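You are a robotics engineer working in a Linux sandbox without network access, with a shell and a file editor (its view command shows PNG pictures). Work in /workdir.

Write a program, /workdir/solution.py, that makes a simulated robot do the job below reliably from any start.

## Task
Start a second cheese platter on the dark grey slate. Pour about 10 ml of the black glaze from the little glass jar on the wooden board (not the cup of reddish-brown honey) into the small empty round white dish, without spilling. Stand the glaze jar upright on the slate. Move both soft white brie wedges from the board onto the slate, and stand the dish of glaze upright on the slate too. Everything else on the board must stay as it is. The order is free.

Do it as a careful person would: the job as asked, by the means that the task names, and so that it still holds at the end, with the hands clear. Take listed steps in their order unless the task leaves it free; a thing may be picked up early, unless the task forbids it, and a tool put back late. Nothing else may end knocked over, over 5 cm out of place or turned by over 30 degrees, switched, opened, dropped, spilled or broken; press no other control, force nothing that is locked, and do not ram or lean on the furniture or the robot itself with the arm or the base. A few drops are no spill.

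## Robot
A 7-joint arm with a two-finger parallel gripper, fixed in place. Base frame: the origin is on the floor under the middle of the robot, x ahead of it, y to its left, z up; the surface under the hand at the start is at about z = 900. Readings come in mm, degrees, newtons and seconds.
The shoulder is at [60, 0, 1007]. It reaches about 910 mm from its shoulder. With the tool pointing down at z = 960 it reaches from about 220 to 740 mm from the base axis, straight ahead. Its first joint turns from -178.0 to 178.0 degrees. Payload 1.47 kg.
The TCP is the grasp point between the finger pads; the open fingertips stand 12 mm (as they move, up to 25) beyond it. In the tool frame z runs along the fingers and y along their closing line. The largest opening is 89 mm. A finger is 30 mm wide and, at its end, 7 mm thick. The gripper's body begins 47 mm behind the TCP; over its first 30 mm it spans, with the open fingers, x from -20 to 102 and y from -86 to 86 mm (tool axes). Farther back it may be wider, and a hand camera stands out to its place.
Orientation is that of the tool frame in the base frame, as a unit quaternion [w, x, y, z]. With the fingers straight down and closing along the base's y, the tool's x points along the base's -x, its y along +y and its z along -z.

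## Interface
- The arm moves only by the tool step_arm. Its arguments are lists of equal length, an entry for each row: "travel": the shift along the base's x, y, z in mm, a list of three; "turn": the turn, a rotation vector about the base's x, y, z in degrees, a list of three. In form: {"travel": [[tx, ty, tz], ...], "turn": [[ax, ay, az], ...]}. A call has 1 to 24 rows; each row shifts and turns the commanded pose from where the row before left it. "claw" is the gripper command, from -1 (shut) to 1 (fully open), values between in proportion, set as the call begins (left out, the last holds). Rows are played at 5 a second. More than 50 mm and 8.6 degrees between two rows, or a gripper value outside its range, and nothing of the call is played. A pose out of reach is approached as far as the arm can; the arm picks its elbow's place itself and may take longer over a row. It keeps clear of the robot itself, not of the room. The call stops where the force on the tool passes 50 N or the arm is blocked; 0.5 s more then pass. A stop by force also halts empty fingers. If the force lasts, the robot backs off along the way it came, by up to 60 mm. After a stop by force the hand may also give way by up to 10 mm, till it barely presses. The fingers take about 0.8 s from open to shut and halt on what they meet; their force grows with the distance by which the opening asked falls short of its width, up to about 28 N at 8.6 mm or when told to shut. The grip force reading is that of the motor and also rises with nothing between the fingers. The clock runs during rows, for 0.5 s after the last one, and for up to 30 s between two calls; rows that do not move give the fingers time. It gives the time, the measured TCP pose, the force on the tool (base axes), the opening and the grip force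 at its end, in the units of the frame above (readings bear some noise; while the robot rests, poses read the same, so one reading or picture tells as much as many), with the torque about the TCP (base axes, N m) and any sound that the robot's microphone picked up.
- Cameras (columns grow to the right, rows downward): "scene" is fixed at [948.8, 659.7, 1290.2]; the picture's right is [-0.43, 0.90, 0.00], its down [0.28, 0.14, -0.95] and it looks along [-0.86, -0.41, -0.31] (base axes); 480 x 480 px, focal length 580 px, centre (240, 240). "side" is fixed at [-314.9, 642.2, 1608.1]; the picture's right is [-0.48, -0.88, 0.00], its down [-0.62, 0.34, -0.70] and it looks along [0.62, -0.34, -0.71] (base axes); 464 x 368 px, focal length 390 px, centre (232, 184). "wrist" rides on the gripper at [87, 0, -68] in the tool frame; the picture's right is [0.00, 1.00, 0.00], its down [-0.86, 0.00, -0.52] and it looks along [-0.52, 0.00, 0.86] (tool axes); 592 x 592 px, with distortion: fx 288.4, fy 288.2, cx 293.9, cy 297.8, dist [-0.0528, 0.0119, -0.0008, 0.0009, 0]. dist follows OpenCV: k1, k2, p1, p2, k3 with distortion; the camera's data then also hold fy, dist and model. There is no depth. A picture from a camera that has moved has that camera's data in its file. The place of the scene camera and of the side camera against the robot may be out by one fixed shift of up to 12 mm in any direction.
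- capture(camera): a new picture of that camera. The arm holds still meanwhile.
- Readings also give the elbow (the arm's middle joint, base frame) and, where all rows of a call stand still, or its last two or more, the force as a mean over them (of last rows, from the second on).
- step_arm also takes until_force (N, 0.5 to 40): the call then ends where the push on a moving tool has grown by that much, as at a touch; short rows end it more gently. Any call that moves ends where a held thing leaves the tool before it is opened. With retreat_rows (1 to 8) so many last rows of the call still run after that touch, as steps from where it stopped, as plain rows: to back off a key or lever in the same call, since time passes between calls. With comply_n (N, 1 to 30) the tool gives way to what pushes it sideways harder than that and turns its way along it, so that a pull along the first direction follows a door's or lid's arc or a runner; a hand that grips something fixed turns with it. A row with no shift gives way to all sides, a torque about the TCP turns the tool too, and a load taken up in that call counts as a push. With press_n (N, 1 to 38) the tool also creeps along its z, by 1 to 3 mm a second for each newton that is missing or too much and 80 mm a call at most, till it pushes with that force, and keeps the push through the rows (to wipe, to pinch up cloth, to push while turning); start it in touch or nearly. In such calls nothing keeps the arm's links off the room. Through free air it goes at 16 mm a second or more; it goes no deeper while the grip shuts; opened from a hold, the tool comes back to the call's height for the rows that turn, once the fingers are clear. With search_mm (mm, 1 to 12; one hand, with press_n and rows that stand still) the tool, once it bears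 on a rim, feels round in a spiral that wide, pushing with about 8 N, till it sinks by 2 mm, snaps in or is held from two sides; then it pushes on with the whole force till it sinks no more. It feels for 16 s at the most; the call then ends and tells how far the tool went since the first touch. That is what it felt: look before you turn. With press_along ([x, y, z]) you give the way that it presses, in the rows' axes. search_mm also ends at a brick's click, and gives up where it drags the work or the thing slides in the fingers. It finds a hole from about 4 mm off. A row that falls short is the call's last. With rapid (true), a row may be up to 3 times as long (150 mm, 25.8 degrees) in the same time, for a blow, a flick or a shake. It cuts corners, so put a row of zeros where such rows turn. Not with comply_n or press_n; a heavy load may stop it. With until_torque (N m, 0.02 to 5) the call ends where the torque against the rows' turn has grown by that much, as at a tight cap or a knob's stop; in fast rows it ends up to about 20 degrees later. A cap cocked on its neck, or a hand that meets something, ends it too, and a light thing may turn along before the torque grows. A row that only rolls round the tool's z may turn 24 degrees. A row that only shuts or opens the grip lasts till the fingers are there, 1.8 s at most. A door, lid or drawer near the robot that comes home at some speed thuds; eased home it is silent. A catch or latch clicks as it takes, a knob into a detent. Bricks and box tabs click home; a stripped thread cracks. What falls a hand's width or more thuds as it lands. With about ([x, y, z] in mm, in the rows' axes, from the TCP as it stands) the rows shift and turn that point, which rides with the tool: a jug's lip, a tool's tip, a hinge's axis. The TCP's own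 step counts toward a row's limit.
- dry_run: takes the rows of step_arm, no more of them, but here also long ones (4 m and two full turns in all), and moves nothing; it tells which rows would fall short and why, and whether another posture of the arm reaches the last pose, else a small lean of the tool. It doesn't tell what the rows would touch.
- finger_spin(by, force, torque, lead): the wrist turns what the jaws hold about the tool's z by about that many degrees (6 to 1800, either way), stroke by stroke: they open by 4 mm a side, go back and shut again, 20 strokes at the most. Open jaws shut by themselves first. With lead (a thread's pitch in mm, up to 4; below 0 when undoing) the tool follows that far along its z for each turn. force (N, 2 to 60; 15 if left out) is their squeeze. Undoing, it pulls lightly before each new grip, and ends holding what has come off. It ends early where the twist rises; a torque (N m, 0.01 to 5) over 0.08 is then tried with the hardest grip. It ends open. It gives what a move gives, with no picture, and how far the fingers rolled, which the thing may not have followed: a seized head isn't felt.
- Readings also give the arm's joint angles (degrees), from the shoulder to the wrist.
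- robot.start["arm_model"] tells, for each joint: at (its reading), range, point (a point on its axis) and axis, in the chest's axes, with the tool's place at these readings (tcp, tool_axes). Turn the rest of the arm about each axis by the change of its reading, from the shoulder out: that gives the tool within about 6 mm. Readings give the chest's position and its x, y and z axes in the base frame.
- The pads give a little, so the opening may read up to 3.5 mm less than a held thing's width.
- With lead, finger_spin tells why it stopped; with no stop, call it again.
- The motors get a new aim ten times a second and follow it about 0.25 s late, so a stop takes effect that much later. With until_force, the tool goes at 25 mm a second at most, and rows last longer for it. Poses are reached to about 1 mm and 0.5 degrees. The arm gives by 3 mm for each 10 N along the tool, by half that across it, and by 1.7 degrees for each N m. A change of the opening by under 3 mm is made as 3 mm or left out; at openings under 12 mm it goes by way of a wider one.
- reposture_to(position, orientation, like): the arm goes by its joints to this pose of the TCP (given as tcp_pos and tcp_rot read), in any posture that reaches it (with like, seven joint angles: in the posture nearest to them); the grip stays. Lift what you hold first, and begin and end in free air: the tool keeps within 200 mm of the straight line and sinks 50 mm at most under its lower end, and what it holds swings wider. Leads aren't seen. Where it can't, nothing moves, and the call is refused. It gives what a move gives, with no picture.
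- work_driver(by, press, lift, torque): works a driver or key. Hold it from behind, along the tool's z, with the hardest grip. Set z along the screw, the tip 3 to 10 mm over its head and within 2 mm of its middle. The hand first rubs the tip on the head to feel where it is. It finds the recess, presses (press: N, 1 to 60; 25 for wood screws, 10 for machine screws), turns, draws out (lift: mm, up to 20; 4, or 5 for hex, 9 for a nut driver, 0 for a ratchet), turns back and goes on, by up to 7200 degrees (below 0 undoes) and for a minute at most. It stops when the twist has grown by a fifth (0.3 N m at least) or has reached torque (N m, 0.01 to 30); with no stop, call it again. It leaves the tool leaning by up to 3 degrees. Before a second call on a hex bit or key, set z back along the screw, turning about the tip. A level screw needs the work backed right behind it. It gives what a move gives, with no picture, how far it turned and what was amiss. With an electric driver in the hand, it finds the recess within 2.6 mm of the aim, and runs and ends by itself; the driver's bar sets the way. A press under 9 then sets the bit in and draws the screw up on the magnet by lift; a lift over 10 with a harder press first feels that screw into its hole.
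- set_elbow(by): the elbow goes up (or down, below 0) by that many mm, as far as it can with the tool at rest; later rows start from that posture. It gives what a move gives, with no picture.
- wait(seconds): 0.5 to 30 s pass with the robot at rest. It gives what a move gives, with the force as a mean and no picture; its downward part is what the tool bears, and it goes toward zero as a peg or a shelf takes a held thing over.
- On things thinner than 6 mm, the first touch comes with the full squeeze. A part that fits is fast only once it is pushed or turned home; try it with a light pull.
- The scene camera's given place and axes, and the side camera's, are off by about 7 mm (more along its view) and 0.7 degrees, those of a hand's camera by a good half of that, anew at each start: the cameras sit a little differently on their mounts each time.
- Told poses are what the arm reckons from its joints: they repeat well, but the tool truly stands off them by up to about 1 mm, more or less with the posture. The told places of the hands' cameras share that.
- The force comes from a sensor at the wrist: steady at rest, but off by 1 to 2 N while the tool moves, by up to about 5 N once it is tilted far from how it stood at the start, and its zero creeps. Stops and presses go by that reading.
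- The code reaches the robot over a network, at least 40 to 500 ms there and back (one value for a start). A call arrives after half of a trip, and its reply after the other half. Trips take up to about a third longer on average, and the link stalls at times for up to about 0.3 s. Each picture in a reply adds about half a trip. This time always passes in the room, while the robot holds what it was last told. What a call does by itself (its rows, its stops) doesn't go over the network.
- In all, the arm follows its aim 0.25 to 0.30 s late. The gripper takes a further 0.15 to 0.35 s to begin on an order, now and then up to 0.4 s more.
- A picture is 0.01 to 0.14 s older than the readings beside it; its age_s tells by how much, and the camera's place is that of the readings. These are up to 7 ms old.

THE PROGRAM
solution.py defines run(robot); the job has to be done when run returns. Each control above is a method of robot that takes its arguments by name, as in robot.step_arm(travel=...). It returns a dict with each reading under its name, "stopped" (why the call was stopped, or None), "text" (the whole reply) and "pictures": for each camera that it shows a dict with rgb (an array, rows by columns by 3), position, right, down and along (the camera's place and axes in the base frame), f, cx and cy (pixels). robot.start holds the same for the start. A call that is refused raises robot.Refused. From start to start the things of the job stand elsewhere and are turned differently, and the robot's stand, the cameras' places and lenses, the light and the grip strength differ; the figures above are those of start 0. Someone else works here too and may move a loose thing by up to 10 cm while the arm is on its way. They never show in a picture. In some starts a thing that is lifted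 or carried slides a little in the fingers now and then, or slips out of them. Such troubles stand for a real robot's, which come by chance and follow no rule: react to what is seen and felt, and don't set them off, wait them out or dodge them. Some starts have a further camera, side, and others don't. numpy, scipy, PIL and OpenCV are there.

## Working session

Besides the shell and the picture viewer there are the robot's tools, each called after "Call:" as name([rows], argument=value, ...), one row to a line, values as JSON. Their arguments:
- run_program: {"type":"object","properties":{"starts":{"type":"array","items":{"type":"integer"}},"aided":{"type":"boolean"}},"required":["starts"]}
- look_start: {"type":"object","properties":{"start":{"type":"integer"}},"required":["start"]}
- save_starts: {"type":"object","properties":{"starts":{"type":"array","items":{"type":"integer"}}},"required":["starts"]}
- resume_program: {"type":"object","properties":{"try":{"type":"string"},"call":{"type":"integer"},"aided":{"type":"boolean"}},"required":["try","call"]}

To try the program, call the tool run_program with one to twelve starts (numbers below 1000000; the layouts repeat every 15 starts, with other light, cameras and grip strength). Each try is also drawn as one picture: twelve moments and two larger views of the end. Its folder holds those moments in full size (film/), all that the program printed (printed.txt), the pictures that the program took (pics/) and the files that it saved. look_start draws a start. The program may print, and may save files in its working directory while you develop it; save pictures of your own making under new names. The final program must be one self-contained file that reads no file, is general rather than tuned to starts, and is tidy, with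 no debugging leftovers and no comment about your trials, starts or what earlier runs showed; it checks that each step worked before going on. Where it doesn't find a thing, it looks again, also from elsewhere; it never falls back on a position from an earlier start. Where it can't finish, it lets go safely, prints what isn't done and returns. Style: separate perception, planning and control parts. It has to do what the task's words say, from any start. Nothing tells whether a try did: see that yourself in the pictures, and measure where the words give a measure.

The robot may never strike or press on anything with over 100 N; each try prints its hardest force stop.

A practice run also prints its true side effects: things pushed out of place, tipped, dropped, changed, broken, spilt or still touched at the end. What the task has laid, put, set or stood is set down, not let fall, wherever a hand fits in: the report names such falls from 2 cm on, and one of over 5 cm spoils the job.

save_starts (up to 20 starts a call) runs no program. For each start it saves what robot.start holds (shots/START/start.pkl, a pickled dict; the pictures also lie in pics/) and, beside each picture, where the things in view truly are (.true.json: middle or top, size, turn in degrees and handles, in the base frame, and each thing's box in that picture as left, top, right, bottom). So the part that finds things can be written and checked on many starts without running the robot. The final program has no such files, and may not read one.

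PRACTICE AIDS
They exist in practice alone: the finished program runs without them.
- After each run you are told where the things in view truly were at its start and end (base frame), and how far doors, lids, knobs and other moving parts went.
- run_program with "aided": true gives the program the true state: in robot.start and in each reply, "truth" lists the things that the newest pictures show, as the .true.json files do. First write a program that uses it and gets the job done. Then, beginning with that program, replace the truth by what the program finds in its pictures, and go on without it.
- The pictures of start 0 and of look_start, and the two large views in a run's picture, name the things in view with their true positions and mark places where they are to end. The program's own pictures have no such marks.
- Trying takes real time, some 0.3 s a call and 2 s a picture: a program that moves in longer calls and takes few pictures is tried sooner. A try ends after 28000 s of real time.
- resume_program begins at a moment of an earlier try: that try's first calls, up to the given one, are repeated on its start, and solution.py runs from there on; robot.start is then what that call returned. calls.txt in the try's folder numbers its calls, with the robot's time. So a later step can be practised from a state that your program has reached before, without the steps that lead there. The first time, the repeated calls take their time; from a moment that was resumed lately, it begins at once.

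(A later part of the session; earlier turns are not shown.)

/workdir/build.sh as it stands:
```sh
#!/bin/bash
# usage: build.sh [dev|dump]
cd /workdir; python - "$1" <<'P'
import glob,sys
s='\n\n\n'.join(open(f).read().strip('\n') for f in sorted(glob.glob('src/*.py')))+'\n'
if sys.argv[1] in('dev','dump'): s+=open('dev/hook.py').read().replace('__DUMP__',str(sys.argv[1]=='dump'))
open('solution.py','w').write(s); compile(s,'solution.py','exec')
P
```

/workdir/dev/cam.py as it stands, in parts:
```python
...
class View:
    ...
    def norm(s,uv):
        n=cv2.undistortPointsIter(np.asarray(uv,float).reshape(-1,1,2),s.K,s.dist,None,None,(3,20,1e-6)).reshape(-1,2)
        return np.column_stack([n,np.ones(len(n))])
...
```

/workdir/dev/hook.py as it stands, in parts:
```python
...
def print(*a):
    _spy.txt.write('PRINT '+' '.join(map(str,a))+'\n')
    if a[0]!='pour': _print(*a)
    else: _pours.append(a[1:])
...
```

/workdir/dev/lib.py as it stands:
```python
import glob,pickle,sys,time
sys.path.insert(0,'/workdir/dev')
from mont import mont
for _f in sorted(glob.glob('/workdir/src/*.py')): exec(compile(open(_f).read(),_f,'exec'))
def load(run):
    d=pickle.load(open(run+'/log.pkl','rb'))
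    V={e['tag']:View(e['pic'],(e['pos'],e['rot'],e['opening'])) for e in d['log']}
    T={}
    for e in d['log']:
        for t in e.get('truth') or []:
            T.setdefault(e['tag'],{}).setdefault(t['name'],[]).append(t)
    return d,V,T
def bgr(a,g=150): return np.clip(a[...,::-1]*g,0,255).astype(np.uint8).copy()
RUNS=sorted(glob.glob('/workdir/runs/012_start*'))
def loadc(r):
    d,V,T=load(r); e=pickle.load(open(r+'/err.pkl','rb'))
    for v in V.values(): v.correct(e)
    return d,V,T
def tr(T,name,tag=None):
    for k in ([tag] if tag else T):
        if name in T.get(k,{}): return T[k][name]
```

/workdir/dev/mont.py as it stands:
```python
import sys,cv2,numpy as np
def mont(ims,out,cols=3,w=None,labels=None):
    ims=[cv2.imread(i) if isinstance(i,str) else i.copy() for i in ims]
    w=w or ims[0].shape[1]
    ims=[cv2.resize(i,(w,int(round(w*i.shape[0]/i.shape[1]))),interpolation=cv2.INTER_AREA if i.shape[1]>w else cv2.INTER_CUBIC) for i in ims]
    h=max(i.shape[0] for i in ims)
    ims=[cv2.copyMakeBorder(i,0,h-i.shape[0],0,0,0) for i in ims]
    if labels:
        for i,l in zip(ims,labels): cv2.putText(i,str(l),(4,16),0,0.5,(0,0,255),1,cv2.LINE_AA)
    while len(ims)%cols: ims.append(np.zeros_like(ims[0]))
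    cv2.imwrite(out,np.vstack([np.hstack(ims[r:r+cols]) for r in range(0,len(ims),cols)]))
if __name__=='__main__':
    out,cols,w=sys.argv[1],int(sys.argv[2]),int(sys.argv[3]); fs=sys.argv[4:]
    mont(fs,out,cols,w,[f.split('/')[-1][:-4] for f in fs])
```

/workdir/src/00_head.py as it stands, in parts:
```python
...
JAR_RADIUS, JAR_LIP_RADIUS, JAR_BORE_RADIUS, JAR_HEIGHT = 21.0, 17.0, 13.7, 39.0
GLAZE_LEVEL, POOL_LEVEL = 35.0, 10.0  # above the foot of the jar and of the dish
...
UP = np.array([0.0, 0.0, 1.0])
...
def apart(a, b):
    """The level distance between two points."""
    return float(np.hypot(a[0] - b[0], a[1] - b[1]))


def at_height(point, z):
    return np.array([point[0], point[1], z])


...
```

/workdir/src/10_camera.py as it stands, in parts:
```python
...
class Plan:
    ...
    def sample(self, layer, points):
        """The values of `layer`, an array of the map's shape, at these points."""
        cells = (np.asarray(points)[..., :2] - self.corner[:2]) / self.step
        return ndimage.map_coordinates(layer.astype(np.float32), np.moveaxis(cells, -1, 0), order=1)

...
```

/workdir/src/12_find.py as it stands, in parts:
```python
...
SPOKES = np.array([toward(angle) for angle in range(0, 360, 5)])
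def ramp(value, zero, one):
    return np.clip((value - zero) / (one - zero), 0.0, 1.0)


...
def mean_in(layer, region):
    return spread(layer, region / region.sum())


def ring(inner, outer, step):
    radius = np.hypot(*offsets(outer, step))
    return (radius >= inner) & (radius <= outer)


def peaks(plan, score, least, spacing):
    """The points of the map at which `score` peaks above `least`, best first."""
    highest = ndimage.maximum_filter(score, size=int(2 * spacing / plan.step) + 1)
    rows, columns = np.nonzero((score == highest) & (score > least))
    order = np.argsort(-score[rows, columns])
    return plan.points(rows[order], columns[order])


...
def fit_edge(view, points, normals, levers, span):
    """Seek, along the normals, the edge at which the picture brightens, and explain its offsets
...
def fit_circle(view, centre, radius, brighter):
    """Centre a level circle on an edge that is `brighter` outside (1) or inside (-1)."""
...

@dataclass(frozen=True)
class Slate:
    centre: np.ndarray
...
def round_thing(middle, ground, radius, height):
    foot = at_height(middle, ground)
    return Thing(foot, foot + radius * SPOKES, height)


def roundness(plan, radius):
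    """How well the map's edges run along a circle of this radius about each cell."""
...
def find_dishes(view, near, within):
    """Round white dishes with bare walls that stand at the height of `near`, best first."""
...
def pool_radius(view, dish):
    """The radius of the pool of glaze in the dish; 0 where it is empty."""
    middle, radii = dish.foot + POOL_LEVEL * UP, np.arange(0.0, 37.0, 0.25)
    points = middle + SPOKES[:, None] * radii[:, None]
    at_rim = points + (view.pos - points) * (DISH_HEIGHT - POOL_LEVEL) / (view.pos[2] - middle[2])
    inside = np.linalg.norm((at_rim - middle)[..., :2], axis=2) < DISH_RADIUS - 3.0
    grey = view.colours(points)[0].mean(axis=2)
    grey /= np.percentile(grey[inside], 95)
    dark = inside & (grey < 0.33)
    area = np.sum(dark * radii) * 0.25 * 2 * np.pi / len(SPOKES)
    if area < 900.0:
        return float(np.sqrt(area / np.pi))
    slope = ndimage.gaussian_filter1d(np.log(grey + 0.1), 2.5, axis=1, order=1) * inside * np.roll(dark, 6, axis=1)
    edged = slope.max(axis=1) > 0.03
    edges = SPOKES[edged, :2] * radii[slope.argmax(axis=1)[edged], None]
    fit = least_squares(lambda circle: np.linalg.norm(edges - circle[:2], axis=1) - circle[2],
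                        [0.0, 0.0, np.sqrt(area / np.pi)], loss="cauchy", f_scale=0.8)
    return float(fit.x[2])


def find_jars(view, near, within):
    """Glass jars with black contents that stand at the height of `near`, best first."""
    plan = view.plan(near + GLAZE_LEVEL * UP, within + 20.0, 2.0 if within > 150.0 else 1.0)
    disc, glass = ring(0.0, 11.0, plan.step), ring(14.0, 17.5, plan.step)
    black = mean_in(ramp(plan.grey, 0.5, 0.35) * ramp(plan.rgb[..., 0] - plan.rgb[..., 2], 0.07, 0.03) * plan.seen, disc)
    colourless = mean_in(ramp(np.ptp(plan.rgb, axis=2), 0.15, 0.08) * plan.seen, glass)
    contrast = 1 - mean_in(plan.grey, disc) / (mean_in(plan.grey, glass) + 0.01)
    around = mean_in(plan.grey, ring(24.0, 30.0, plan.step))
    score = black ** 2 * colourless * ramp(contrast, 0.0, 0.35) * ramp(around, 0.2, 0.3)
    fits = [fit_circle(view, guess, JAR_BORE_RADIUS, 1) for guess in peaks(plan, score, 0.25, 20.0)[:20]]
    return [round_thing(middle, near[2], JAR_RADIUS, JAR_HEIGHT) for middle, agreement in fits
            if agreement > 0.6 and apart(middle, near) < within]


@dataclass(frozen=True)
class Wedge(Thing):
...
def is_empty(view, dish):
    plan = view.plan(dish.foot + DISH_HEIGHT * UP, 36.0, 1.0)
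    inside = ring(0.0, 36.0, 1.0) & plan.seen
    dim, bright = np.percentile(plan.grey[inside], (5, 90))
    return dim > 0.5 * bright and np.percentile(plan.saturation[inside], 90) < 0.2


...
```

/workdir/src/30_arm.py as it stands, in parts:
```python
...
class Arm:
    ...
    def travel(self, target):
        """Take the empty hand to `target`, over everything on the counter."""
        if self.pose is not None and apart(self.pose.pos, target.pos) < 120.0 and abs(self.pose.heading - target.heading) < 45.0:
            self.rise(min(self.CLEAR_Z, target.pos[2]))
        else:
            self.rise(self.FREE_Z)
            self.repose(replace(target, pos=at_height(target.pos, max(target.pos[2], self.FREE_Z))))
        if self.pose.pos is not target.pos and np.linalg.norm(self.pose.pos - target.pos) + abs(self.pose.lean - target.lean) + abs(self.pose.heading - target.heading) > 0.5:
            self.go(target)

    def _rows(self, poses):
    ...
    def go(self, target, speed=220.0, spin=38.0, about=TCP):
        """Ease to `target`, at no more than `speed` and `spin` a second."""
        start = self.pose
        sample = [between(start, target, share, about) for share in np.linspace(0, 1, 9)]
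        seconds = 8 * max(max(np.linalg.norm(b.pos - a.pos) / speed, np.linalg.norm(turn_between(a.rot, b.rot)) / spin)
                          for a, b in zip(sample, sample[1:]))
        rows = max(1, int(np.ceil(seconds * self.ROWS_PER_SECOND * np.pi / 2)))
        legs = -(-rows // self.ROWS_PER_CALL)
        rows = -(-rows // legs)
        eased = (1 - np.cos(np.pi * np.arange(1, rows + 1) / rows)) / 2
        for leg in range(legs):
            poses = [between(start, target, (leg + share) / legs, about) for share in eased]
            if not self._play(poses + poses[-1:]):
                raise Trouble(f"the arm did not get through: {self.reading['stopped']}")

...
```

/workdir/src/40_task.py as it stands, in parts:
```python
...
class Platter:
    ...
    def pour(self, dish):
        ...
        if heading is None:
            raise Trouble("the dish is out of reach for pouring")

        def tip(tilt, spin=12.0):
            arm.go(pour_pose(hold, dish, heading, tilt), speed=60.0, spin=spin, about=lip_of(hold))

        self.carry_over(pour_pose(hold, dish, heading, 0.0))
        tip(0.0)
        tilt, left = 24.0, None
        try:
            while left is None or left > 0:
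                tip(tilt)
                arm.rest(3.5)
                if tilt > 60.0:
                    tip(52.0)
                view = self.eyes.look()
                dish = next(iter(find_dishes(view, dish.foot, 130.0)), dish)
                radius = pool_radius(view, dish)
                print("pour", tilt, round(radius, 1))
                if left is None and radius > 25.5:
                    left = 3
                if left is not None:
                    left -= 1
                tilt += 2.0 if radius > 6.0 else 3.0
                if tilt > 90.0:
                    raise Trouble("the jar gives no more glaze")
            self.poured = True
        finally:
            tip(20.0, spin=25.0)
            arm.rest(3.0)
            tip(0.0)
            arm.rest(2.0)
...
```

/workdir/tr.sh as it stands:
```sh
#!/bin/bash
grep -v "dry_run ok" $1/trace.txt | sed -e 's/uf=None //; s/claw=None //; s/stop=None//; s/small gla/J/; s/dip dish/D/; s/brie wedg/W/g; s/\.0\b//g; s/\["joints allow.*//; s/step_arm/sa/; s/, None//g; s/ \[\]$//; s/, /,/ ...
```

Call:
resume_program(try="013_start30", call=71)

```text
start 30: the program ran to its end; ended at 250 s after 48 calls; force stops 0; side effects: spilled 9 ml or g; balsamic jar is still touched; something was spilt; picture: runs/015_start30/film.png
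truly, at the start (base frame, mm): small glaze jar middle [371.0, 579.0, 935.0], turned -45.0 degrees; dip dish middle [37.0, 535.0, 915.0], turned -28.0 degrees; slate top [316.0, 207.0, 909.0], turned 144.0 degrees; brie wedge middle [451.0, 514.0, 926.0]; brie wedge middle [439.0, 560.0, 926.0]; slate middle [316.0, 207.0, 904.0], turned 144.0 degrees; cranberry cheese block middle [512.0, 437.0, 933.0], turned -47.0 degrees; cranberry cheese block middle [535.0, 419.0, 922.0], turned -45.0 degrees; cashew middle [528.0, 504.0, 959.0], turned 46.0 degrees; almond middle [536.0, 487.0, 951.0], turned 159.0 degrees; almond middle [523.0, 502.0, 950.0], turned -107.0 degrees; almond middle [522.0, 521.0, 959.0], turned 50.0 degrees; almond middle [539.0, 503.0, 957.0], turned 42.0 degrees; peanut middle [516.0, 518.0, 952.0], turned -96.0 degrees; peanut middle [544.0, 496.0, 956.0], turned 56.0 degrees; peanut middle [533.0, 516.0, 962.0], turned 41.0 degrees
truly, at the end (base frame, mm): small glaze jar middle [320.0, 243.0, 977.0], turned 21.0 degrees; dip dish middle [392.0, 188.0, 924.0], turned -87.0 degrees; slate top [316.0, 207.0, 909.0], turned 144.0 degrees; brie wedge middle [451.0, 514.0, 926.0]; brie wedge middle [439.0, 560.0, 926.0]; slate middle [316.0, 207.0, 904.0], turned 144.0 degrees; cranberry cheese block middle [512.0, 437.0, 933.0], turned -47.0 degrees; cranberry cheese block middle [535.0, 419.0, 922.0], turned -45.0 degrees; almond middle [536.0, 487.0, 951.0], turned 159.0 degrees; almond middle [523.0, 502.0, 950.0], turned -107.0 degrees; cashew middle [528.0, 504.0, 959.0], turned 46.0 degrees; peanut middle [544.0, 496.0, 956.0], turned 56.0 degrees; almond middle [539.0, 503.0, 957.0], turned 42.0 degrees; almond middle [522.0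, 521.0, 959.0], turned 50.0 degrees; peanut middle [555.0, 497.0, 953.0], turned -3.0 degrees; peanut middle [533.0, 516.0, 962.0], turned 41.0 degrees
```

```bash
cd /workdir; python - <<'E'
s=open('src/12_find.py').read()
i=s.index('def find_jars'); j=s.index('@dataclass(frozen=True)\nclass Wedge')
s=s[:i]+'''def find_jars(view, near, within):
    """Glass jars with black contents that stand at the height of `near`, best first."""
    plan = view.plan(near + GLAZE_LEVEL * UP, within + 30.0, 1.0)
    disc, glass = ring(0.0, 11.0, plan.step), ring(14.0, 17.5, plan.step)
    black = mean_in(ramp(plan.grey, 0.5, 0.35) * ramp(plan.rgb[..., 0] - plan.rgb[..., 2], 0.07, 0.03) * plan.seen, disc)
    colourless = mean_in(ramp(np.ptp(plan.rgb, axis=2), 0.17, 0.1) * plan.seen, glass)
    contrast = 1 - mean_in(plan.grey, disc) / (mean_in(plan.grey, glass) + 0.01)
    around = mean_in(plan.grey, ring(24.0, 30.0, plan.step))
    score = black ** 2 * colourless * ramp(contrast, 0.05, 0.35) * ramp(around, 0.18, 0.26) * roundness(plan, JAR_BORE_RADIUS)
    fits = [fit_circle(view, guess, JAR_BORE_RADIUS, 1) for guess in peaks(plan, score, JT, 20.0)[:10]]
    return [round_thing(middle, near[2], JAR_RADIUS, JAR_HEIGHT) for middle, agreement in fits
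            if agreement > 0.4 and apart(middle, near) < within]


'''+s[j:]
s=s.replace('''    area = np.sum(dark * radii) * 0.25 * 2 * np.pi / len(SPOKES)
    if area < 900.0:''','''    area = np.sum(dark * radii * (radii < 21.0)) * 0.25 * 2 * np.pi / len(SPOKES)
    if area < 900.0:''').replace("[0.0, 0.0, np.sqrt(area / np.pi)]","[0.0, 0.0, np.median(np.hypot(*edges.T))]").replace("dark = inside & (grey < 0.33)","dark = inside & (grey < 0.36)")
open('src/12_find.py','w').write(s)
E
cd dev; cat > t9.py <<'E'
import lib
from lib import *
lib.JT=0.03
orig=lib.peaks; S={}
def pk(plan,score,least,sp):
    P=orig(plan,score,least,sp); S['s']=(P,plan.sample(score,P) if len(P) else []); return P
lib.peaks=pk
for r in RUNS[::2]+['../runs/013_start30']:
    d,V,T=loadc(r); out=[]
    for k,v in V.items():
        t=tr(T,'small glaze jar',k)
        if not t or 'pour' in k: continue
        c=np.array(t[0]['centre']); J=find_jars(v,at_height(c,c[2]-19),300); P,s=S['s']
        good=[x for p,x in zip(P,s) if apart(p,c)<8]; bad=[x for p,x in zip(P,s) if apart(p,c)>=8]
        out.append(f"{k[:3]} {max(good,default=0):.2f}/{max(bad,default=0):.2f} {[int(apart(j.foot,c)) for j in J]}")
    print(r[-7:],' | '.join(out))
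E
python t9.py
```

```text
start15 o0 0.00/0.30 [] | o1 0.63/0.33 [3] | o2 0.48/0.28 [4] | c0 0.74/0.09 [1] | c1 0.62/0.16 [3] | c2 0.72/0.04 [1] | c3 0.69/0.00 [1] | w0 0.64/0.00 [1] | j 0.75/0.05 [1] | d 0.00/0.00 [] | s 0.00/0.00 []
start17 o0 0.00/0.28 [] | o1 0.58/0.29 [4] | o2 0.40/0.26 [5, 33] | c0 0.70/0.31 [2] | c1 0.66/0.18 [4, 175] | c2 0.71/0.13 [2] | c3 0.66/0.08 [2] | w0 0.28/0.00 [4] | j 0.69/0.00 [1] | d 0.00/0.00 [] | s 0.00/0.03 []
start25 o0 0.00/0.30 [] | o1 0.62/0.29 [2, 220] | o2 0.25/0.15 [3, 35] | c0 0.59/0.08 [0] | c1 0.62/0.22 [0] | c2 0.65/0.11 [0] | c3 0.61/0.00 [0] | w0 0.61/0.00 [0] | j 0.60/0.00 [0] | d 0.00/0.00 [] | s 0.00/0.13 []
start28 o0 0.00/0.17 [187] | o1 0.56/0.12 [3, 198] | o2 0.59/0.11 [4] | c0 0.69/0.00 [1] | c1 0.57/0.22 [3] | c2 0.67/0.06 [1] | c3 0.74/0.00 [1] | w0 0.45/0.00 [0] | j 0.69/0.06 [0] | d 0.00/0.21 [7] | s 0.00/0.03 []
start30 2:s 0.36/0.42 [3, 34] | 4:s 0.55/0.31 [4] | 6:s 0.00/0.30 [] | 8:s 0.73/0.08 [2] | 10: 0.71/0.07 [2] | 12: 0.64/0.14 [4, 175] | 14: 0.73/0.03 [2] | 18: 0.00/0.00 [] | 23: 0.00/0.00 [] | 27: 0.00/0.00 [] | 30: 0.00/0.00 [] | 32: 0.00/0.00 [] | 37: 0.00/0.00 [] | 55: 0.00/0.00 [] | 58: 0.74/0.00 [1] | 63: 0.67/0.06 [1] | 135 0.56/0.37 [1] | 137 0.68/0.36 [1, 186] | 140 0.67/0.31 [0] | 142 0.70/0.36 [1, 186] | 144 0.69/0.36 [1, 186] | 149 0.71/0.38 [1, 185] | 166 0.67/0.38 [2] | 169 0.00/0.00 [] | 171 0.00/0.00 [] | 176 0.00/0.00 [] | 196 0.66/0.35 [2] | 198 0.72/0.35 [1, 185] | 203 0.74/0.37 [1, 184] | 220 0.66/0.36 [2] | 223 0.00/0.00 [] | 228 0.00/0.00 [] | 248 0.60/0.36 [2]
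```

```bash
cd /workdir; python - <<'E'
s=open('src/12_find.py').read()
s=s.replace("peaks(plan, score, JT, 20.0)[:10]]","peaks(plan, score, 0.42, 20.0)]").replace('''            if agreement > 0.4 and apart(middle, near) < within]


@dataclass(frozen=True)
class Wedge''','''            if agreement > 0.4 and apart(middle, near) < within][:1]


@dataclass(frozen=True)
class Wedge''').replace('"""Glass jars with black contents that stand at the height of `near`, best first."""','"""The glass jar with black contents, if it stands at the height of `near`, as a list."""')
open('src/12_find.py','w').write(s)
s=open('src/30_arm.py').read()
s=s.replace('''        if self.pose.pos is not target.pos and np.linalg.norm(self.pose.pos - target.pos) + abs(self.pose.lean - target.lean) + abs(self.pose.heading - target.heading) > 0.5:
            self.go(target)
''','''        self.go(target)
''')
s=s.replace('''        rows = max(1, int(np.ceil(seconds * self.ROWS_PER_SECOND * np.pi / 2)))
''','''        if seconds < 0.002:
            return
        rows = int(np.ceil(seconds * self.ROWS_PER_SECOND * np.pi / 2))
''')
open('src/30_arm.py','w').write(s)
s=open('src/40_task.py').read()
s=s.replace('''                if left is None and radius > 25.5:
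                    left = 3''','''                if left is None and radius > 25.0:
                    left = 4''').replace("tilt += 2.0 if radius > 6.0 else 3.0","tilt += 2.0 if radius > 1.0 or tilt > 32.0 else 4.0").replace("tilt, left = 24.0, None","tilt, left = 26.0, None")
s=s.replace('''                if tilt > 60.0:
                    tip(52.0)''','''                if tilt > 66.0:
                    tip(56.0)''')
open('src/40_task.py','w').write(s)
E
./build.sh dump
```

```text
(no output)
```

Call:
run_program(starts=[31,33,35,38,41,43], aided=true)

```text
start 31: the program ran to its end; ended at 269 s after 142 calls; force stops 0; side effects: dip dish tipped; spilled 12 ml or g; dip dish is still touched; something was spilt; picture: runs/016_start31/film.png
truly, at the start (base frame, mm): small glaze jar middle [441.0, 579.0, 935.0], turned -45.0 degrees; dip dish middle [-10.0, 508.0, 915.0], turned 45.0 degrees; slate top [378.0, 360.0, 909.0], turned 140.0 degrees; brie wedge middle [521.0, 514.0, 926.0]; brie wedge middle [509.0, 560.0, 926.0]; slate middle [378.0, 360.0, 904.0], turned 140.0 degrees
truly, at the end (base frame, mm): small glaze jar middle [339.0, 453.0, 928.0], turned -13.0 degrees; dip dish middle [53.0, 477.0, 1024.0], turned 105.0 degrees; slate top [378.0, 360.0, 909.0], turned 140.0 degrees; brie wedge middle [521.0, 514.0, 926.0]; brie wedge middle [509.0, 560.0, 926.0]; slate middle [378.0, 360.0, 904.0], turned 140.0 degrees; emmental wedge middle [391.0, 630.0, 924.0], turned -45.0 degrees; emmental wedge middle [415.0, 657.0, 935.0], turned -44.0 degrees; cured ham slice middle [48.0, 831.0, 904.0], its own corners [[100.0, 814.0, 904.0], [31.0, 876.0, 904.0], [-1.0, 848.0, 904.0], [69.0, 777.0, 904.0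]], 100% lying open; cured ham slice middle [64.0, 855.0, 905.0], its own corners [[116.0, 839.0, 904.0], [37.0, 905.0, 904.0], [14.0, 870.0, 906.0], [82.0, 806.0, 905.0]], 100% lying open; cured ham slice middle [88.0, 871.0, 905.0], its own corners [[141.0, 850.0, 904.0], [69.0, 925.0, 904.0], [42.0, 889.0, 906.0], [104.0, 824.0, 906.0]], 100% lying open; ham tray middle [97.0, 882.0, 908.0], turned 46.0 degrees; cured ham slice middle [110.0, 889.0, 905.0], its own corners [[161.0, 871.0, 904.0], [90.0, 940.0, 904.0], [61.0, 903.0, 906.0], [128.0, 841.0, 906.0]], 100% lying open
Not done: it found no way there; nothing moved.
t 224.3 42:3.6 44:14.6 46:15.7 48:17.7 50:22.9 52:24.3 54:24.3 56:27.2 58:27.9 60:27.9 62:27.5

start 33: the program ran to its end; ended at 413 s after 211 calls; force stops 0; side effects: dip dish tipped; spilled 10 ml or g; dip dish is still touched; something was spilt; picture: runs/016_start33/film.png
truly, at the start (base frame, mm): small glaze jar middle [621.0, 97.0, 935.0], turned -90.0 degrees; dip dish middle [458.0, 305.0, 915.0], turned -179.0 degrees; slate top [351.0, 8.0, 909.0], turned -75.0 degrees; brie wedge middle [632.0, -6.0, 926.0]; brie wedge middle [656.0, 36.0, 926.0]; slate middle [351.0, 8.0, 904.0], turned -75.0 degrees
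truly, at the end (base frame, mm): small glaze jar middle [334.0, -106.0, 928.0], turned -154.0 degrees; dip dish middle [409.0, 327.0, 1026.0], turned -128.0 degrees; slate top [351.0, 8.0, 909.0], turned -75.0 degrees; brie wedge middle [382.0, 122.0, 919.0]; brie wedge middle [339.0, 53.0, 919.0]; emmental wedge middle [622.0, 168.0, 924.0], turned -90.0 degrees; emmental wedge middle [658.0, 171.0, 935.0], turned -89.0 degrees; cured ham slice middle [522.0, 553.0, 904.0], its own corners [[546.0, 505.0, 904.0], [541.0, 597.0, 904.0], [500.0, 600.0, 904.0], [498.0, 500.0, 904.0]], 100% lying open; slate middle [351.0, 8.0, 904.0], turned -75.0 degrees; cheddar wedge middle [715.0, 127.0, 924.0], turned -90.0 degrees; ham tray middle [592.0, 555.0, 908.0], turned 1.0 degrees; green olive middle [759.0, 203.0, 948.0], turned 170.0 degrees; black olive middle [754.0, 187.0, 944.0], turned 146.0 degrees; green olive middle [758.0, 172.0, 950.0], turned -22.0 degrees; green olive middle [777.0, 197.0, 951.0], turned 154.0 degrees; olive bowl middle [774.0, 190.0, 938.0], turned -90.0 degrees
The platter is started.
t 368.6 36:0.7 38:3.8 40:7.3 42:9.6 44:11.5 46:15.1 48:19.1 50:18.7 52:23.8 54:25.7 56:24.3 58:27.2 60:27.7

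start 35: the program ran to its end; ended at 348 s after 190 calls; force stops 0; side effects: dip dish tipped; spilled 11 ml or g; dip dish is still touched; something was spilt; picture: runs/016_start35/film.png
truly, at the start (base frame, mm): small glaze jar middle [406.0, 543.0, 935.0], turned -45.0 degrees; dip dish middle [35.0, 605.0, 915.0], turned 45.0 degrees; slate top [412.0, 200.0, 909.0], turned 141.0 degrees; brie wedge middle [486.0, 478.0, 926.0]; brie wedge middle [474.0, 525.0, 926.0]; emmental wedge middle [356.0, 595.0, 924.0], turned -45.0 degrees; emmental wedge middle [380.0, 622.0, 935.0], turned -44.0 degrees; cured ham slice middle [13.0, 796.0, 904.0], its own corners [[65.0, 778.0, 904.0], [-4.0, 840.0, 904.0], [-36.0, 813.0, 904.0], [34.0, 741.0, 904.0]], 100% lying open
truly, at the end (base frame, mm): small glaze jar middle [393.0, 273.0, 928.0], turned -74.0 degrees; dip dish middle [41.0, 476.0, 1025.0], turned 109.0 degrees; slate top [412.0, 200.0, 909.0], turned 141.0 degrees; brie wedge middle [330.0, 267.0, 919.0]; brie wedge middle [391.0, 199.0, 919.0]; emmental wedge middle [356.0, 595.0, 924.0], turned -45.0 degrees; emmental wedge middle [380.0, 622.0, 935.0], turned -44.0 degrees; cured ham slice middle [13.0, 796.0, 904.0], its own corners [[65.0, 778.0, 904.0], [-4.0, 840.0, 904.0], [-36.0, 813.0, 904.0], [34.0, 741.0, 904.0]], 100% lying open; cured ham slice middle [29.0, 820.0, 905.0], its own corners [[81.0, 804.0, 904.0], [2.0, 870.0, 904.0], [-21.0, 835.0, 906.0], [47.0, 771.0, 905.0]], 100% lying open; cured ham slice middle [53.0, 835.0, 905.0], its own corners [[106.0, 815.0, 904.0], [34.0, 890.0, 904.0], [7.0, 853.0, 906.0], [69.0, 789.0, 906.0]], 100% lying open; ham tray middle [62.0, 846.0, 908.0],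 turned 46.0 degrees; cheddar wedge middle [451.0, 631.0, 924.0], turned -45.0 degrees; cured ham slice middle [75.0, 853.0, 905.0], its own corners [[126.0, 836.0, 904.0], [55.0, 905.0, 904.0], [26.0, 867.0, 906.0], [93.0, 805.0, 906.0]], 100% lying open; black olive middle [436.0, 701.0, 944.0], turned -169.0 degrees; cured ham slice middle [89.0, 878.0, 905.0], its own corners [[137.0, 859.0, 904.0], [67.0, 928.0, 904.0], [33.0, 895.0, 906.0], [109.0, 831.0, 906.0]], 100% lying open; green olive middle [428.0, 715.0, 948.0], turned -145.0 degrees
truly, parts that move: hob power key slides from 0 (shut) to 2 (open) mm: -0 at the start, -0 to -0 on the way, -0 at the end
The platter is started.
t 305.0 44:12.5 46:15.2 48:17.7 50:21.4 52:21.1 54:25.7 56:26.6 58:26.7 60:27.6

start 38: the simulator could not run this start; take another

start 41: the program ran to its end; ended at 384 s after 184 calls; force stops 0; side effects: dip dish tipped; spilled 10 ml or g; dip dish is still touched; something was spilt; picture: runs/016_start41/film.png
truly, at the start (base frame, mm): small glaze jar middle [621.0, 97.0, 935.0], turned -90.0 degrees; dip dish middle [421.0, 340.0, 915.0], turned -134.0 degrees; slate top [405.0, 93.0, 909.0], turned -98.0 degrees; brie wedge middle [632.0, -6.0, 926.0]; brie wedge middle [656.0, 36.0, 926.0]; slate middle [405.0, 93.0, 904.0], turned -98.0 degrees
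truly, at the end (base frame, mm): small glaze jar middle [438.0, -3.0, 928.0], turned -130.0 degrees; dip dish middle [499.0, 187.0, 1026.0], turned -147.0 degrees; slate top [405.0, 93.0, 909.0], turned -98.0 degrees; brie wedge middle [416.0, 60.0, 919.0]; brie wedge middle [351.0, 23.0, 919.0]; emmental wedge middle [622.0, 168.0, 924.0], turned -90.0 degrees; slate middle [405.0, 93.0, 904.0], turned -98.0 degrees; emmental wedge middle [658.0, 171.0, 935.0], turned -89.0 degrees; cheddar wedge middle [715.0, 127.0, 924.0], turned -90.0 degrees; green olive middle [759.0, 203.0, 948.0], turned 170.0 degrees; green olive middle [758.0, 172.0, 950.0], turned -22.0 degrees; pecan middle [716.0, 80.0, 920.0], turned 148.0 degrees; pecan middle [706.0, 63.0, 920.0], turned 172.0 degrees; pecan middle [725.0, 78.0, 925.0], turned 152.0 degrees; pecan middle [702.0, 44.0, 920.0], turned -161.0 degrees; cheddar wedge middle [744.0, 119.0, 924.0], turned -90.0 degrees
The platter is started.
t 338.7 38:2.4 40:8.5 42:10.3 44:12.3 46:14.3 48:19.3 50:21.2 52:20.9 54:26.2 56:26.2 58:26.5 60:27.6

start 43: the program ran to its end; ended at 80 s after 60 calls; force stops 0; side effects: none; picture: runs/016_start43/film.png
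truly, at the start (base frame, mm): small glaze jar middle [671.0, 47.0, 935.0], turned -90.0 degrees; dip dish middle [534.0, 53.0, 915.0], turned 116.0 degrees; slate top [370.0, -254.0, 909.0], turned -65.0 degrees; brie wedge middle [682.0, -56.0, 926.0]; brie wedge middle [706.0, -15.0, 926.0]
truly, at the end (base frame, mm): small glaze jar middle [671.0, 47.0, 935.0], turned -90.0 degrees; dip dish middle [534.0, 53.0, 915.0], turned 116.0 degrees; slate top [370.0, -254.0, 909.0], turned -65.0 degrees; brie wedge middle [682.0, -56.0, 926.0]; brie wedge middle [706.0, -15.0, 926.0]; emmental wedge middle [672.0, 118.0, 924.0], turned -90.0 degrees; emmental wedge middle [708.0, 121.0, 935.0], turned -89.0 degrees; cheese crumb middle [632.0, -141.0, 918.0], turned -90.0 degrees; almond middle [721.0, -108.0, 951.0], turned -137.0 degrees; cheddar wedge middle [765.0, 77.0, 924.0], turned -90.0 degrees; pecan middle [752.0, -6.0, 920.0], turned -161.0 degrees; pecan middle [756.0, 13.0, 920.0], turned 172.0 degrees; cranberry cheese block middle [671.0, -153.0, 933.0], turned -92.0 degrees; peanut middle [732.0, -99.0, 952.0], turned -141.0 degrees; almond middle [737.0, -101.0, 959.0], turned 5.0 degrees; almond middle [725.0, -115.0, 950.0], turned -152.0 degrees
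Trying again: the dish was not found.
Not done: it found no way there; nothing moved.
t 79.3
```

```bash
cd /workdir; ./tr.sh runs/016_start31 150| grep -B6 -A3 "PRINT Not"; echo; ./tr.sh runs/016_start43 130 | sed -n '14,36p'; ./tr.sh runs/016_start43 130 | tail -5; ls runs/016_start38; cd dev; cat > t10.py <<'E'
from lib import *
d,V,T=loadc(sys.argv[1]); ks=[k for k in V if len(sys.argv)<3 or k.split(':')[0] in sys.argv[2:]]
mont([V[k].raw[...,::-1].copy() for k in ks],'../tmp/a.png',4,400,ks)
E
python t10.py ../runs/016_start43
```

```text
118 sa t=216.7 rows=2 claw=89 pos=[331.6,308.4,1097] w=88.4 g=0 F=[-0.3,-0.3,-0.1] j=[28,-37,16,138,16,49,-13]   
119 capture inspect_slate [('J',[339,453,928],0),('D',[455,335,924],0),('W',[521,514,926]),('W',[509,560,926])]
120 reposture_to t=220 rows=0 pos=[483.4,529.9,1066.3] w=88.4 g=0 F=[0.2,-0.3,0.2] j=[50,18,2,90,-1,43,0]  
121 sa t=221.4 rows=4 pos=[482.9,529.9,1008.9] w=88.4 g=0.1 F=[-0.4,0.1,-0.3] j=[49,20,2,97,-1,34,1]   
122 capture locate/pick [('J',[339,453,928],0),('D',[455,335,924],0),('W',[521,514,926]),('W',[509,560,926])]
124 sa t=224.3 rows=4 pos=[482.8,529.9,1065.3] w=88.4 g=0 F=[0.1,0,-0.2] j=[49,18,3,90,-1,42,1]   
PRINT Not done: it found no way there; nothing moved.
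126 reposture_to t=226 rows=0 pos=[423.7,309,1066.5] w=88.4 g=0 F=[0.8,-0.2,0] j=[27,-22,12,134,8,38,-6]  
127 sa t=227.4 rows=4 pos=[423.8,310.3,1008.5] w=88.4 g=0 F=[-0.2,-0.1,0] j=[27,-19,13,140,8,28,-6]   
128 capture locate/pick [('J',[339,453,928],0),('D',[455,335,924],0),('W',[521,514,926]),('W',[509,560,926])]

14 capture survey [('J',[671,47,935],0),('D',[534,53,915],0),('W',[682,-56,926]),('W',[706,-15,926])]
15 sa t=23.3 rows=2 pos=[641,8.5,1065.9] w=88.8 g=0.1 F=[0.3,-0.9,-0.5] j=[57,2,-57,108,4,46,-3]   
16 reposture_to t=25.8 rows=0 pos=[494.2,49.8,1065.9] w=88.8 g=0 F=[0.5,-0.9,-0.7] j=[-16,-32,20,140,18,42,-13]  
17 sa t=27.3 rows=4 pos=[494.3,49.6,1009.7] w=88.8 g=0 F=[0.4,-1.1,-0.5] j=[-15,-29,21,147,19,31,-14]   
18 capture locate/pick [('J',[671,47,935],0),('D',[534,53,915],0),('W',[682,-56,926]),('W',[706,-15,926])]
19 sa t=28.9 rows=2 pos=[495.6,49,1016.1] w=88.8 g=0.1 F=[0.1,-0.9,-0.7] j=[-15,-29,21,146,19,32,-14]   
20 sa t=30.6 rows=5 pos=[454.7,44.6,1098.7] w=88.8 g=0 F=[0.1,-1,-0.6] j=[-14,-41,16,140,17,50,-13]   
21 capture _search/locate [('J',[671,47,935],0),('D',[534,53,915],0),('W',[682,-56,926]),('W',[706,-15,926])]
22 sa t=32.8 rows=5 pos=[494.8,49,1009.3] w=88.8 g=0.1 F=[0.3,-0.9,-0.6] j=[-15,-29,21,147,19,31,-14]   
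23 capture locate/pick [('J',[671,47,935],0),('D',[534,53,915],0),('W',[682,-56,926]),('W',[706,-15,926])]
24 sa t=34.4 rows=2 pos=[494.6,48.9,1016.2] w=88.8 g=0.1 F=[0.1,-0.9,-0.6] j=[-15,-29,21,146,19,32,-14]   
25 sa t=36.9 rows=9 pos=[536.4,53.5,1228.8] w=88.8 g=0.1 F=[0.3,-1,-0.6] j=[-19,-20,19,104,10,65,-7]   
26 capture _search/locate [('J',[671,47,935],0),('D',[534,53,915],0),('W',[682,-56,926]),('W',[706,-15,926])]
27 sa t=40.1 rows=9 pos=[494.9,49.4,1009.6] w=88.8 g=0 F=[0.4,-0.7,-0.5] j=[-14,-29,20,147,19,31,-13]   
28 capture locate/pick [('J',[671,47,935],0),('D',[534,53,915],0),('W',[682,-56,926]),('W',[706,-15,926])]
29 sa t=41.6 rows=2 pos=[497.4,49,1010.3] w=88.8 g=0.1 F=[0.1,-1,-0.6] j=[-14,-28,20,146,18,31,-13]   
30 capture locate/pick [('J',[671,47,935],0),('D',[534,53,915],0),('W',[682,-56,926]),('W',[706,-15,926])]
31 sa t=43.5 rows=4 pos=[496.6,49.4,1066.6] w=88.8 g=0.1 F=[0.3,-1.1,-0.7] j=[-17,-31,20,139,18,42,-13]   
32 reposture_to t=45.9 rows=0 pos=[514.7,-151,1228.2] w=88.8 g=0 F=[-0.4,-1.2,-0.7] j=[-18,-19,0,105,0,64,0]  
33 capture _search/locate [('J',[671,47,935],0),('D',[534,53,915],0),('W',[682,-56,926]),('W',[706,-15,926])]
34 reposture_to t=49.2 rows=0 pos=[469.6,249.6,1228.8] w=88.8 g=0.1 F=[0.3,-0.8,-0.4] j=[30,-19,1,104,1,64,0]  
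35 capture _search/locate [('J',[671,47,935],0),('D',[534,53,915],0),('W',[682,-56,926]),('W',[706,-15,926])]
36 reposture_to t=51.2 rows=0 pos=[416.8,39,1228.9] w=88.8 g=0.2 F=[-0.2,-0.8,-0.6] j=[6,-41,0,120,0,71,0]  
57 capture locate/pick [('J',[671,47,935],0),('D',[534,53,915],0),('W',[682,-56,926]),('W',[706,-15,926])]
PRINT Trying again: the dish was not found.
58 sa t=77.9 rows=2 pos=[488.5,55.2,1016.2] w=88.8 g=0 F=[0.1,-1,-0.6] j=[-14,-30,21,147,19,33,-14]   
59 sa t=79.3 rows=3 pos=[488.4,55.4,1066] w=88.8 g=0.1 F=[0,-0.9,-0.6] j=[-15,-33,20,140,17,42,-13]   
PRINT Not done: it found no way there; nothing moved.ls: cannot access 'runs/016_start38': No such file or directory
```

View /workdir/tmp/a.png

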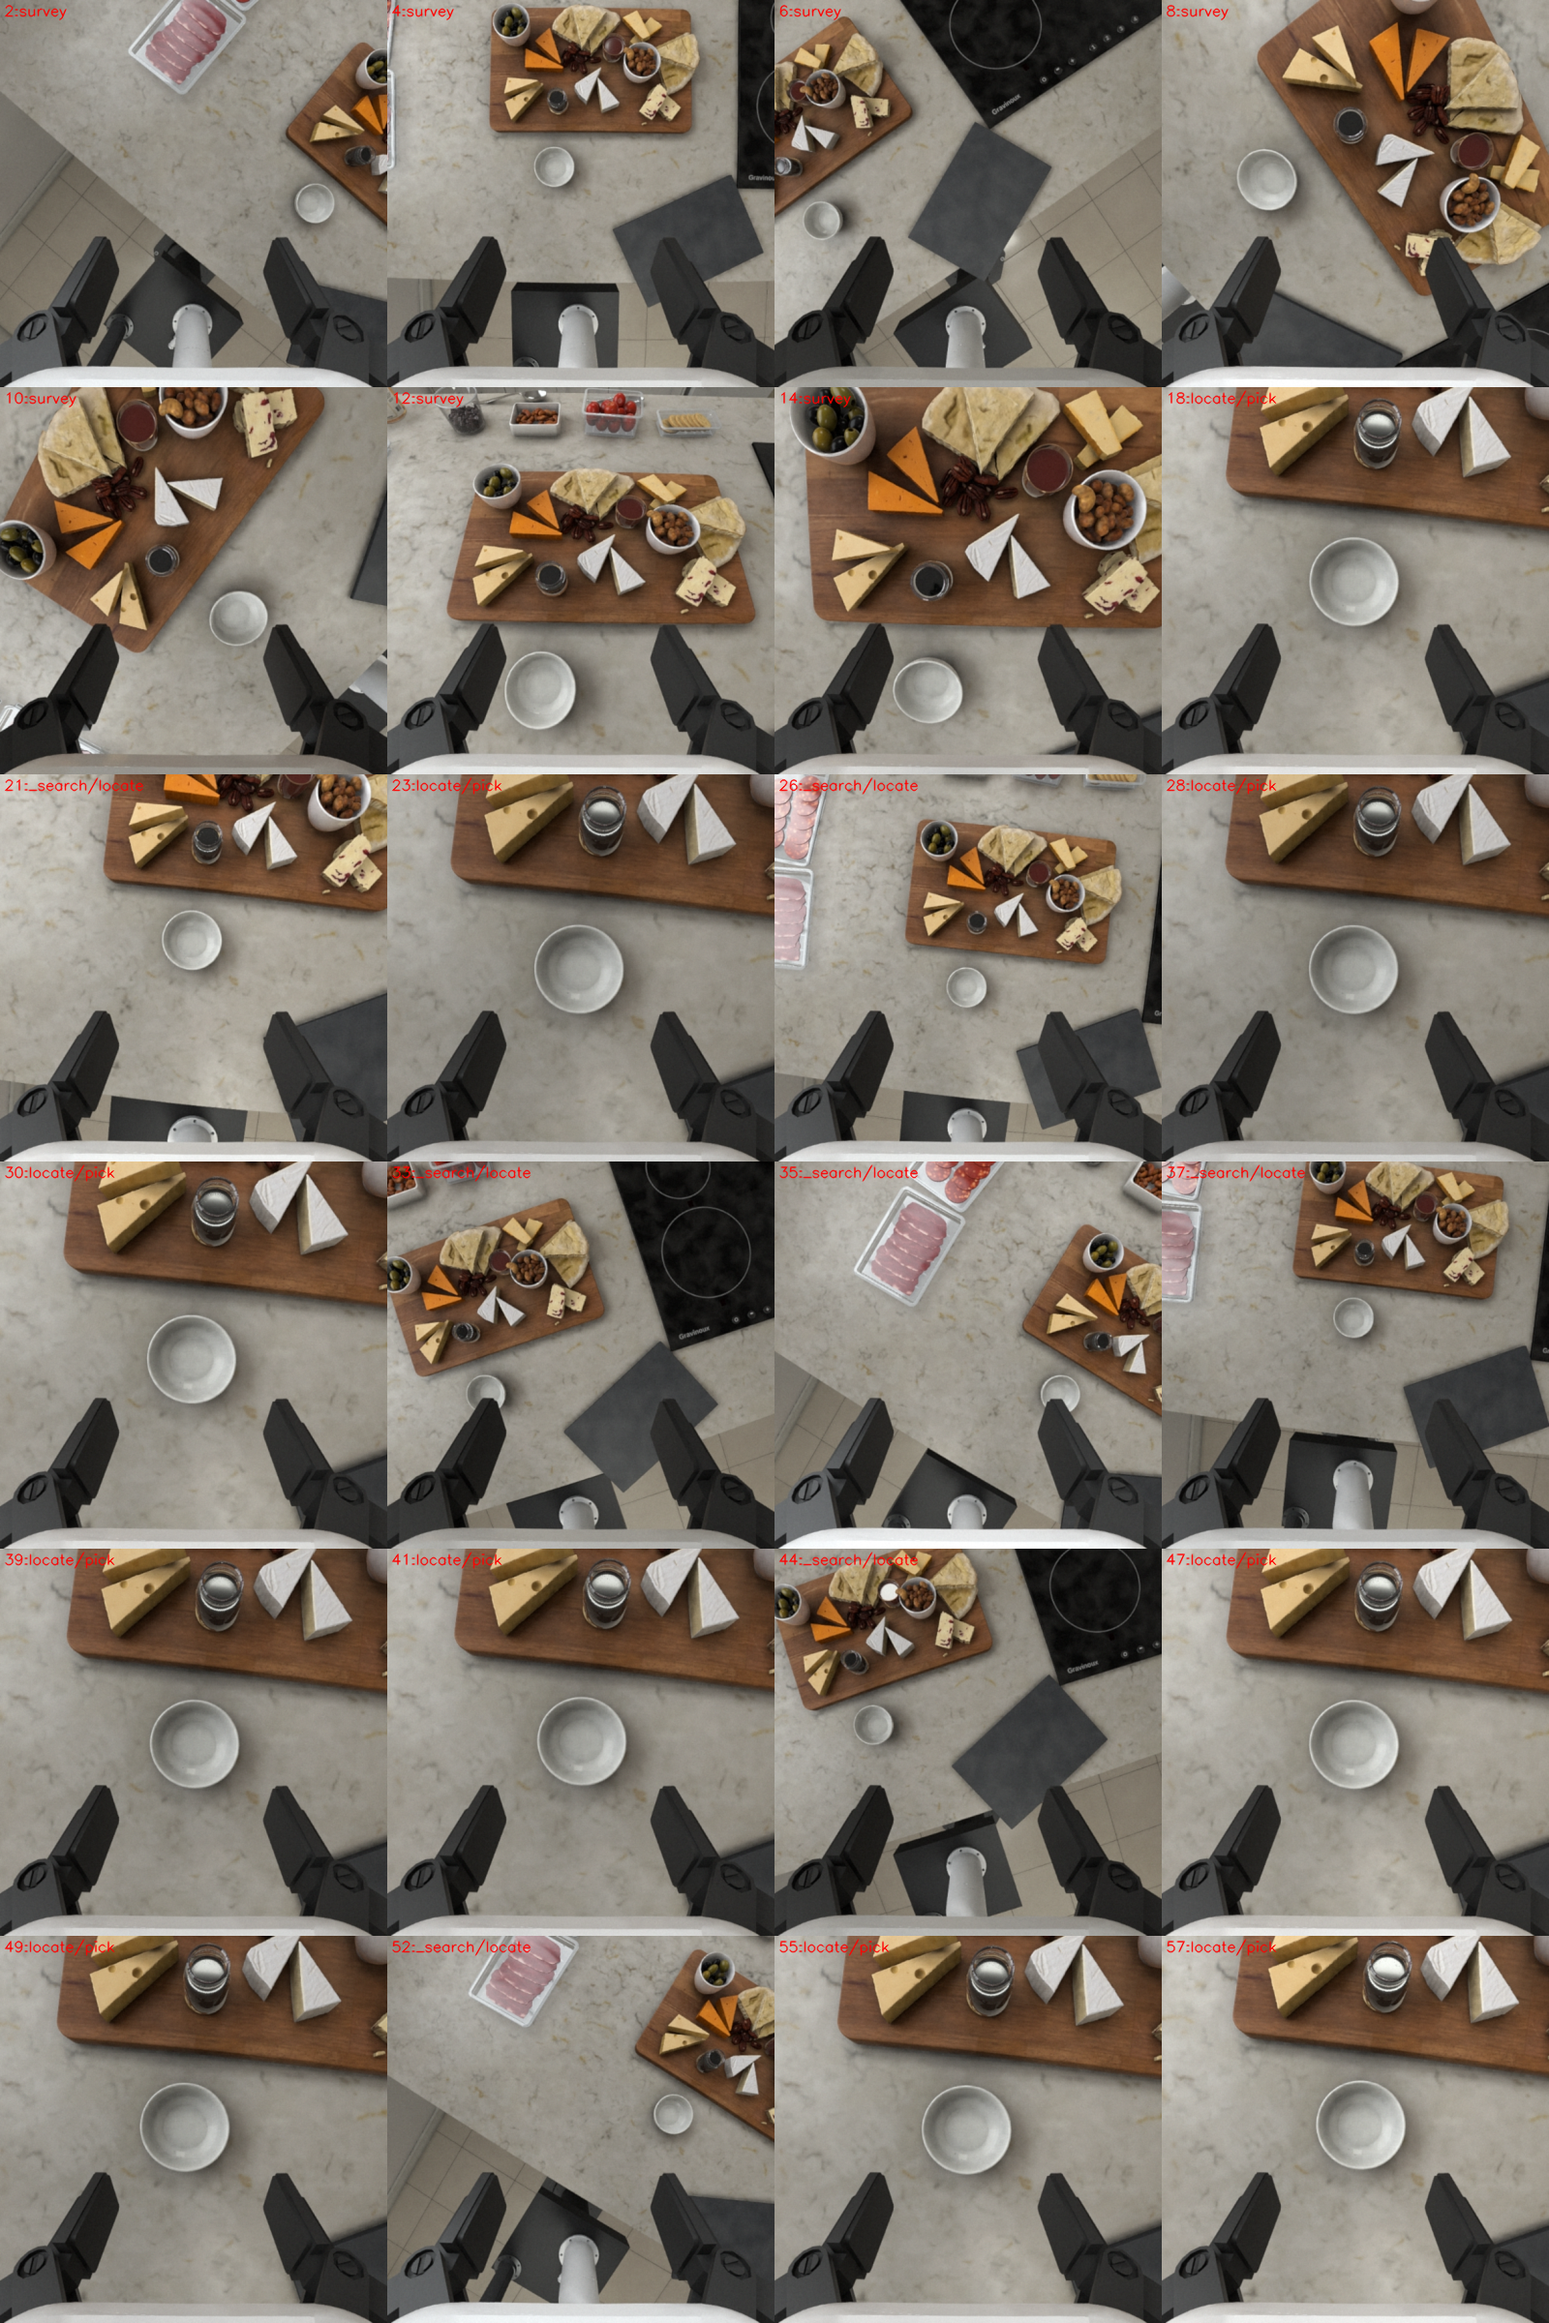

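```bash
cd /workdir/dev; cat > t11.py <<'E'
from lib import *
np.set_printoptions(precision=2,suppress=True)
for r in sorted(glob.glob('../runs/016_*'))+['../runs/013_start30']+RUNS:
    d,V,T=loadc(r); print(r[-11:],pickle.load(open(r+'/err.pkl','rb')),end=' ')
    k=[k for k in V if 'locate' in k or k=='d'][0]; v=V[k]; t=tr(T,'dip dish',k)[0]; c=at_height(t['centre'],929.5)
    lev=np.column_stack([-SPOKES[:,:2],-np.ones(72)])
    x,a=fit_edge(v,c+42.5*SPOKES,-SPOKES,lev,5.0); 
    p=v.plan(c,60,1.0); print(x,round(a,2),t['size'],roundness(p,42).max().round(2),len(find_dishes(v,c-29.5*UP,140)),is_empty(v,round_thing(c,900,42.5,29.5)))
E
python t11.py
```

```text
016_start31 [-2.32 -0.49 -3.01 -0.21  0.21 -0.27] [-0.18  1.17 -0.34] 1.0 [85.0, 83.0, 30.0] 0.84 1 True
016_start33 [-2.9  -3.36 -2.28  0.   -0.19  0.32] [-0.59 -0.19 -0.53] 1.0 [85.0, 83.0, 30.0] 0.86 1 True
016_start35 [ 1.06 -2.57  2.92 -0.02  0.14  0.02] [-0.53  0.47 -0.48] 1.0 [85.0, 83.0, 30.0] 0.87 1 True
016_start41 [-1.65  2.06 -1.42 -0.01  0.44 -0.03] [ 0.12 -0.34 -0.35] 1.0 [85.0, 83.0, 30.0] 0.87 1 True
016_start43 [ 0.52 -1.78  3.38  0.08  0.06 -0.15] [ 0.9   0.81 -0.37] 1.0 [85.0, 83.0, 30.0] 0.87 1 False
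013_start30 [ 3.27  1.11  6.13 -0.27  0.09  0.19] [ 1.17 -0.3  -0.42] 1.0 [85.0, 83.0, 30.0] 0.85 1 True
012_start15 [ 1.52 -1.58 -6.6   0.06  0.14 -0.03] [-0.13  0.36 -0.29] 1.0 [85.0, 83.0, 30.0] 0.88 1 True
012_start16 [-3.2   3.    1.56 -0.28  0.06 -0.15] [-2.   -0.81 -0.53] 1.0 [85.0, 83.0, 30.0] 0.84 1 True
012_start17 [ 4.32 -2.1   4.69  0.32 -0.16 -0.53] [ 0.91 -0.23 -0.55] 1.0 [85.0, 83.0, 30.0] 0.86 1 True
012_start22 [ 4.43  1.64 -1.62 -0.05  0.28 -0.29] [ 0.54  0.87 -0.44] 1.0 [85.0, 83.0, 30.0] 0.86 1 True
012_start25 [-3.5   1.84  3.1  -0.16  0.46 -0.12] [ 0.3   0.11 -0.48] 1.0 [85.0, 83.0, 30.0] 0.87 1 True
012_start26 [-0.33  0.27 -0.29  0.15  0.36 -0.06] [-0.4   0.08 -0.92] 1.0 [85.0, 83.0, 30.0] 0.84 1 True
012_start28 [ 1.93 -0.28  0.11 -0.11  0.48  0.06] [-0.71 -0.17 -0.61] 1.0 [85.0, 83.0, 30.0] 0.86 1 True
012_start29 [ 1.95 -1.19 -7.51 -0.27  0.43  0.08] [ 0.44  0.47 -0.27] 1.0 [85.0, 83.0, 30.0] 0.88 1 True
```

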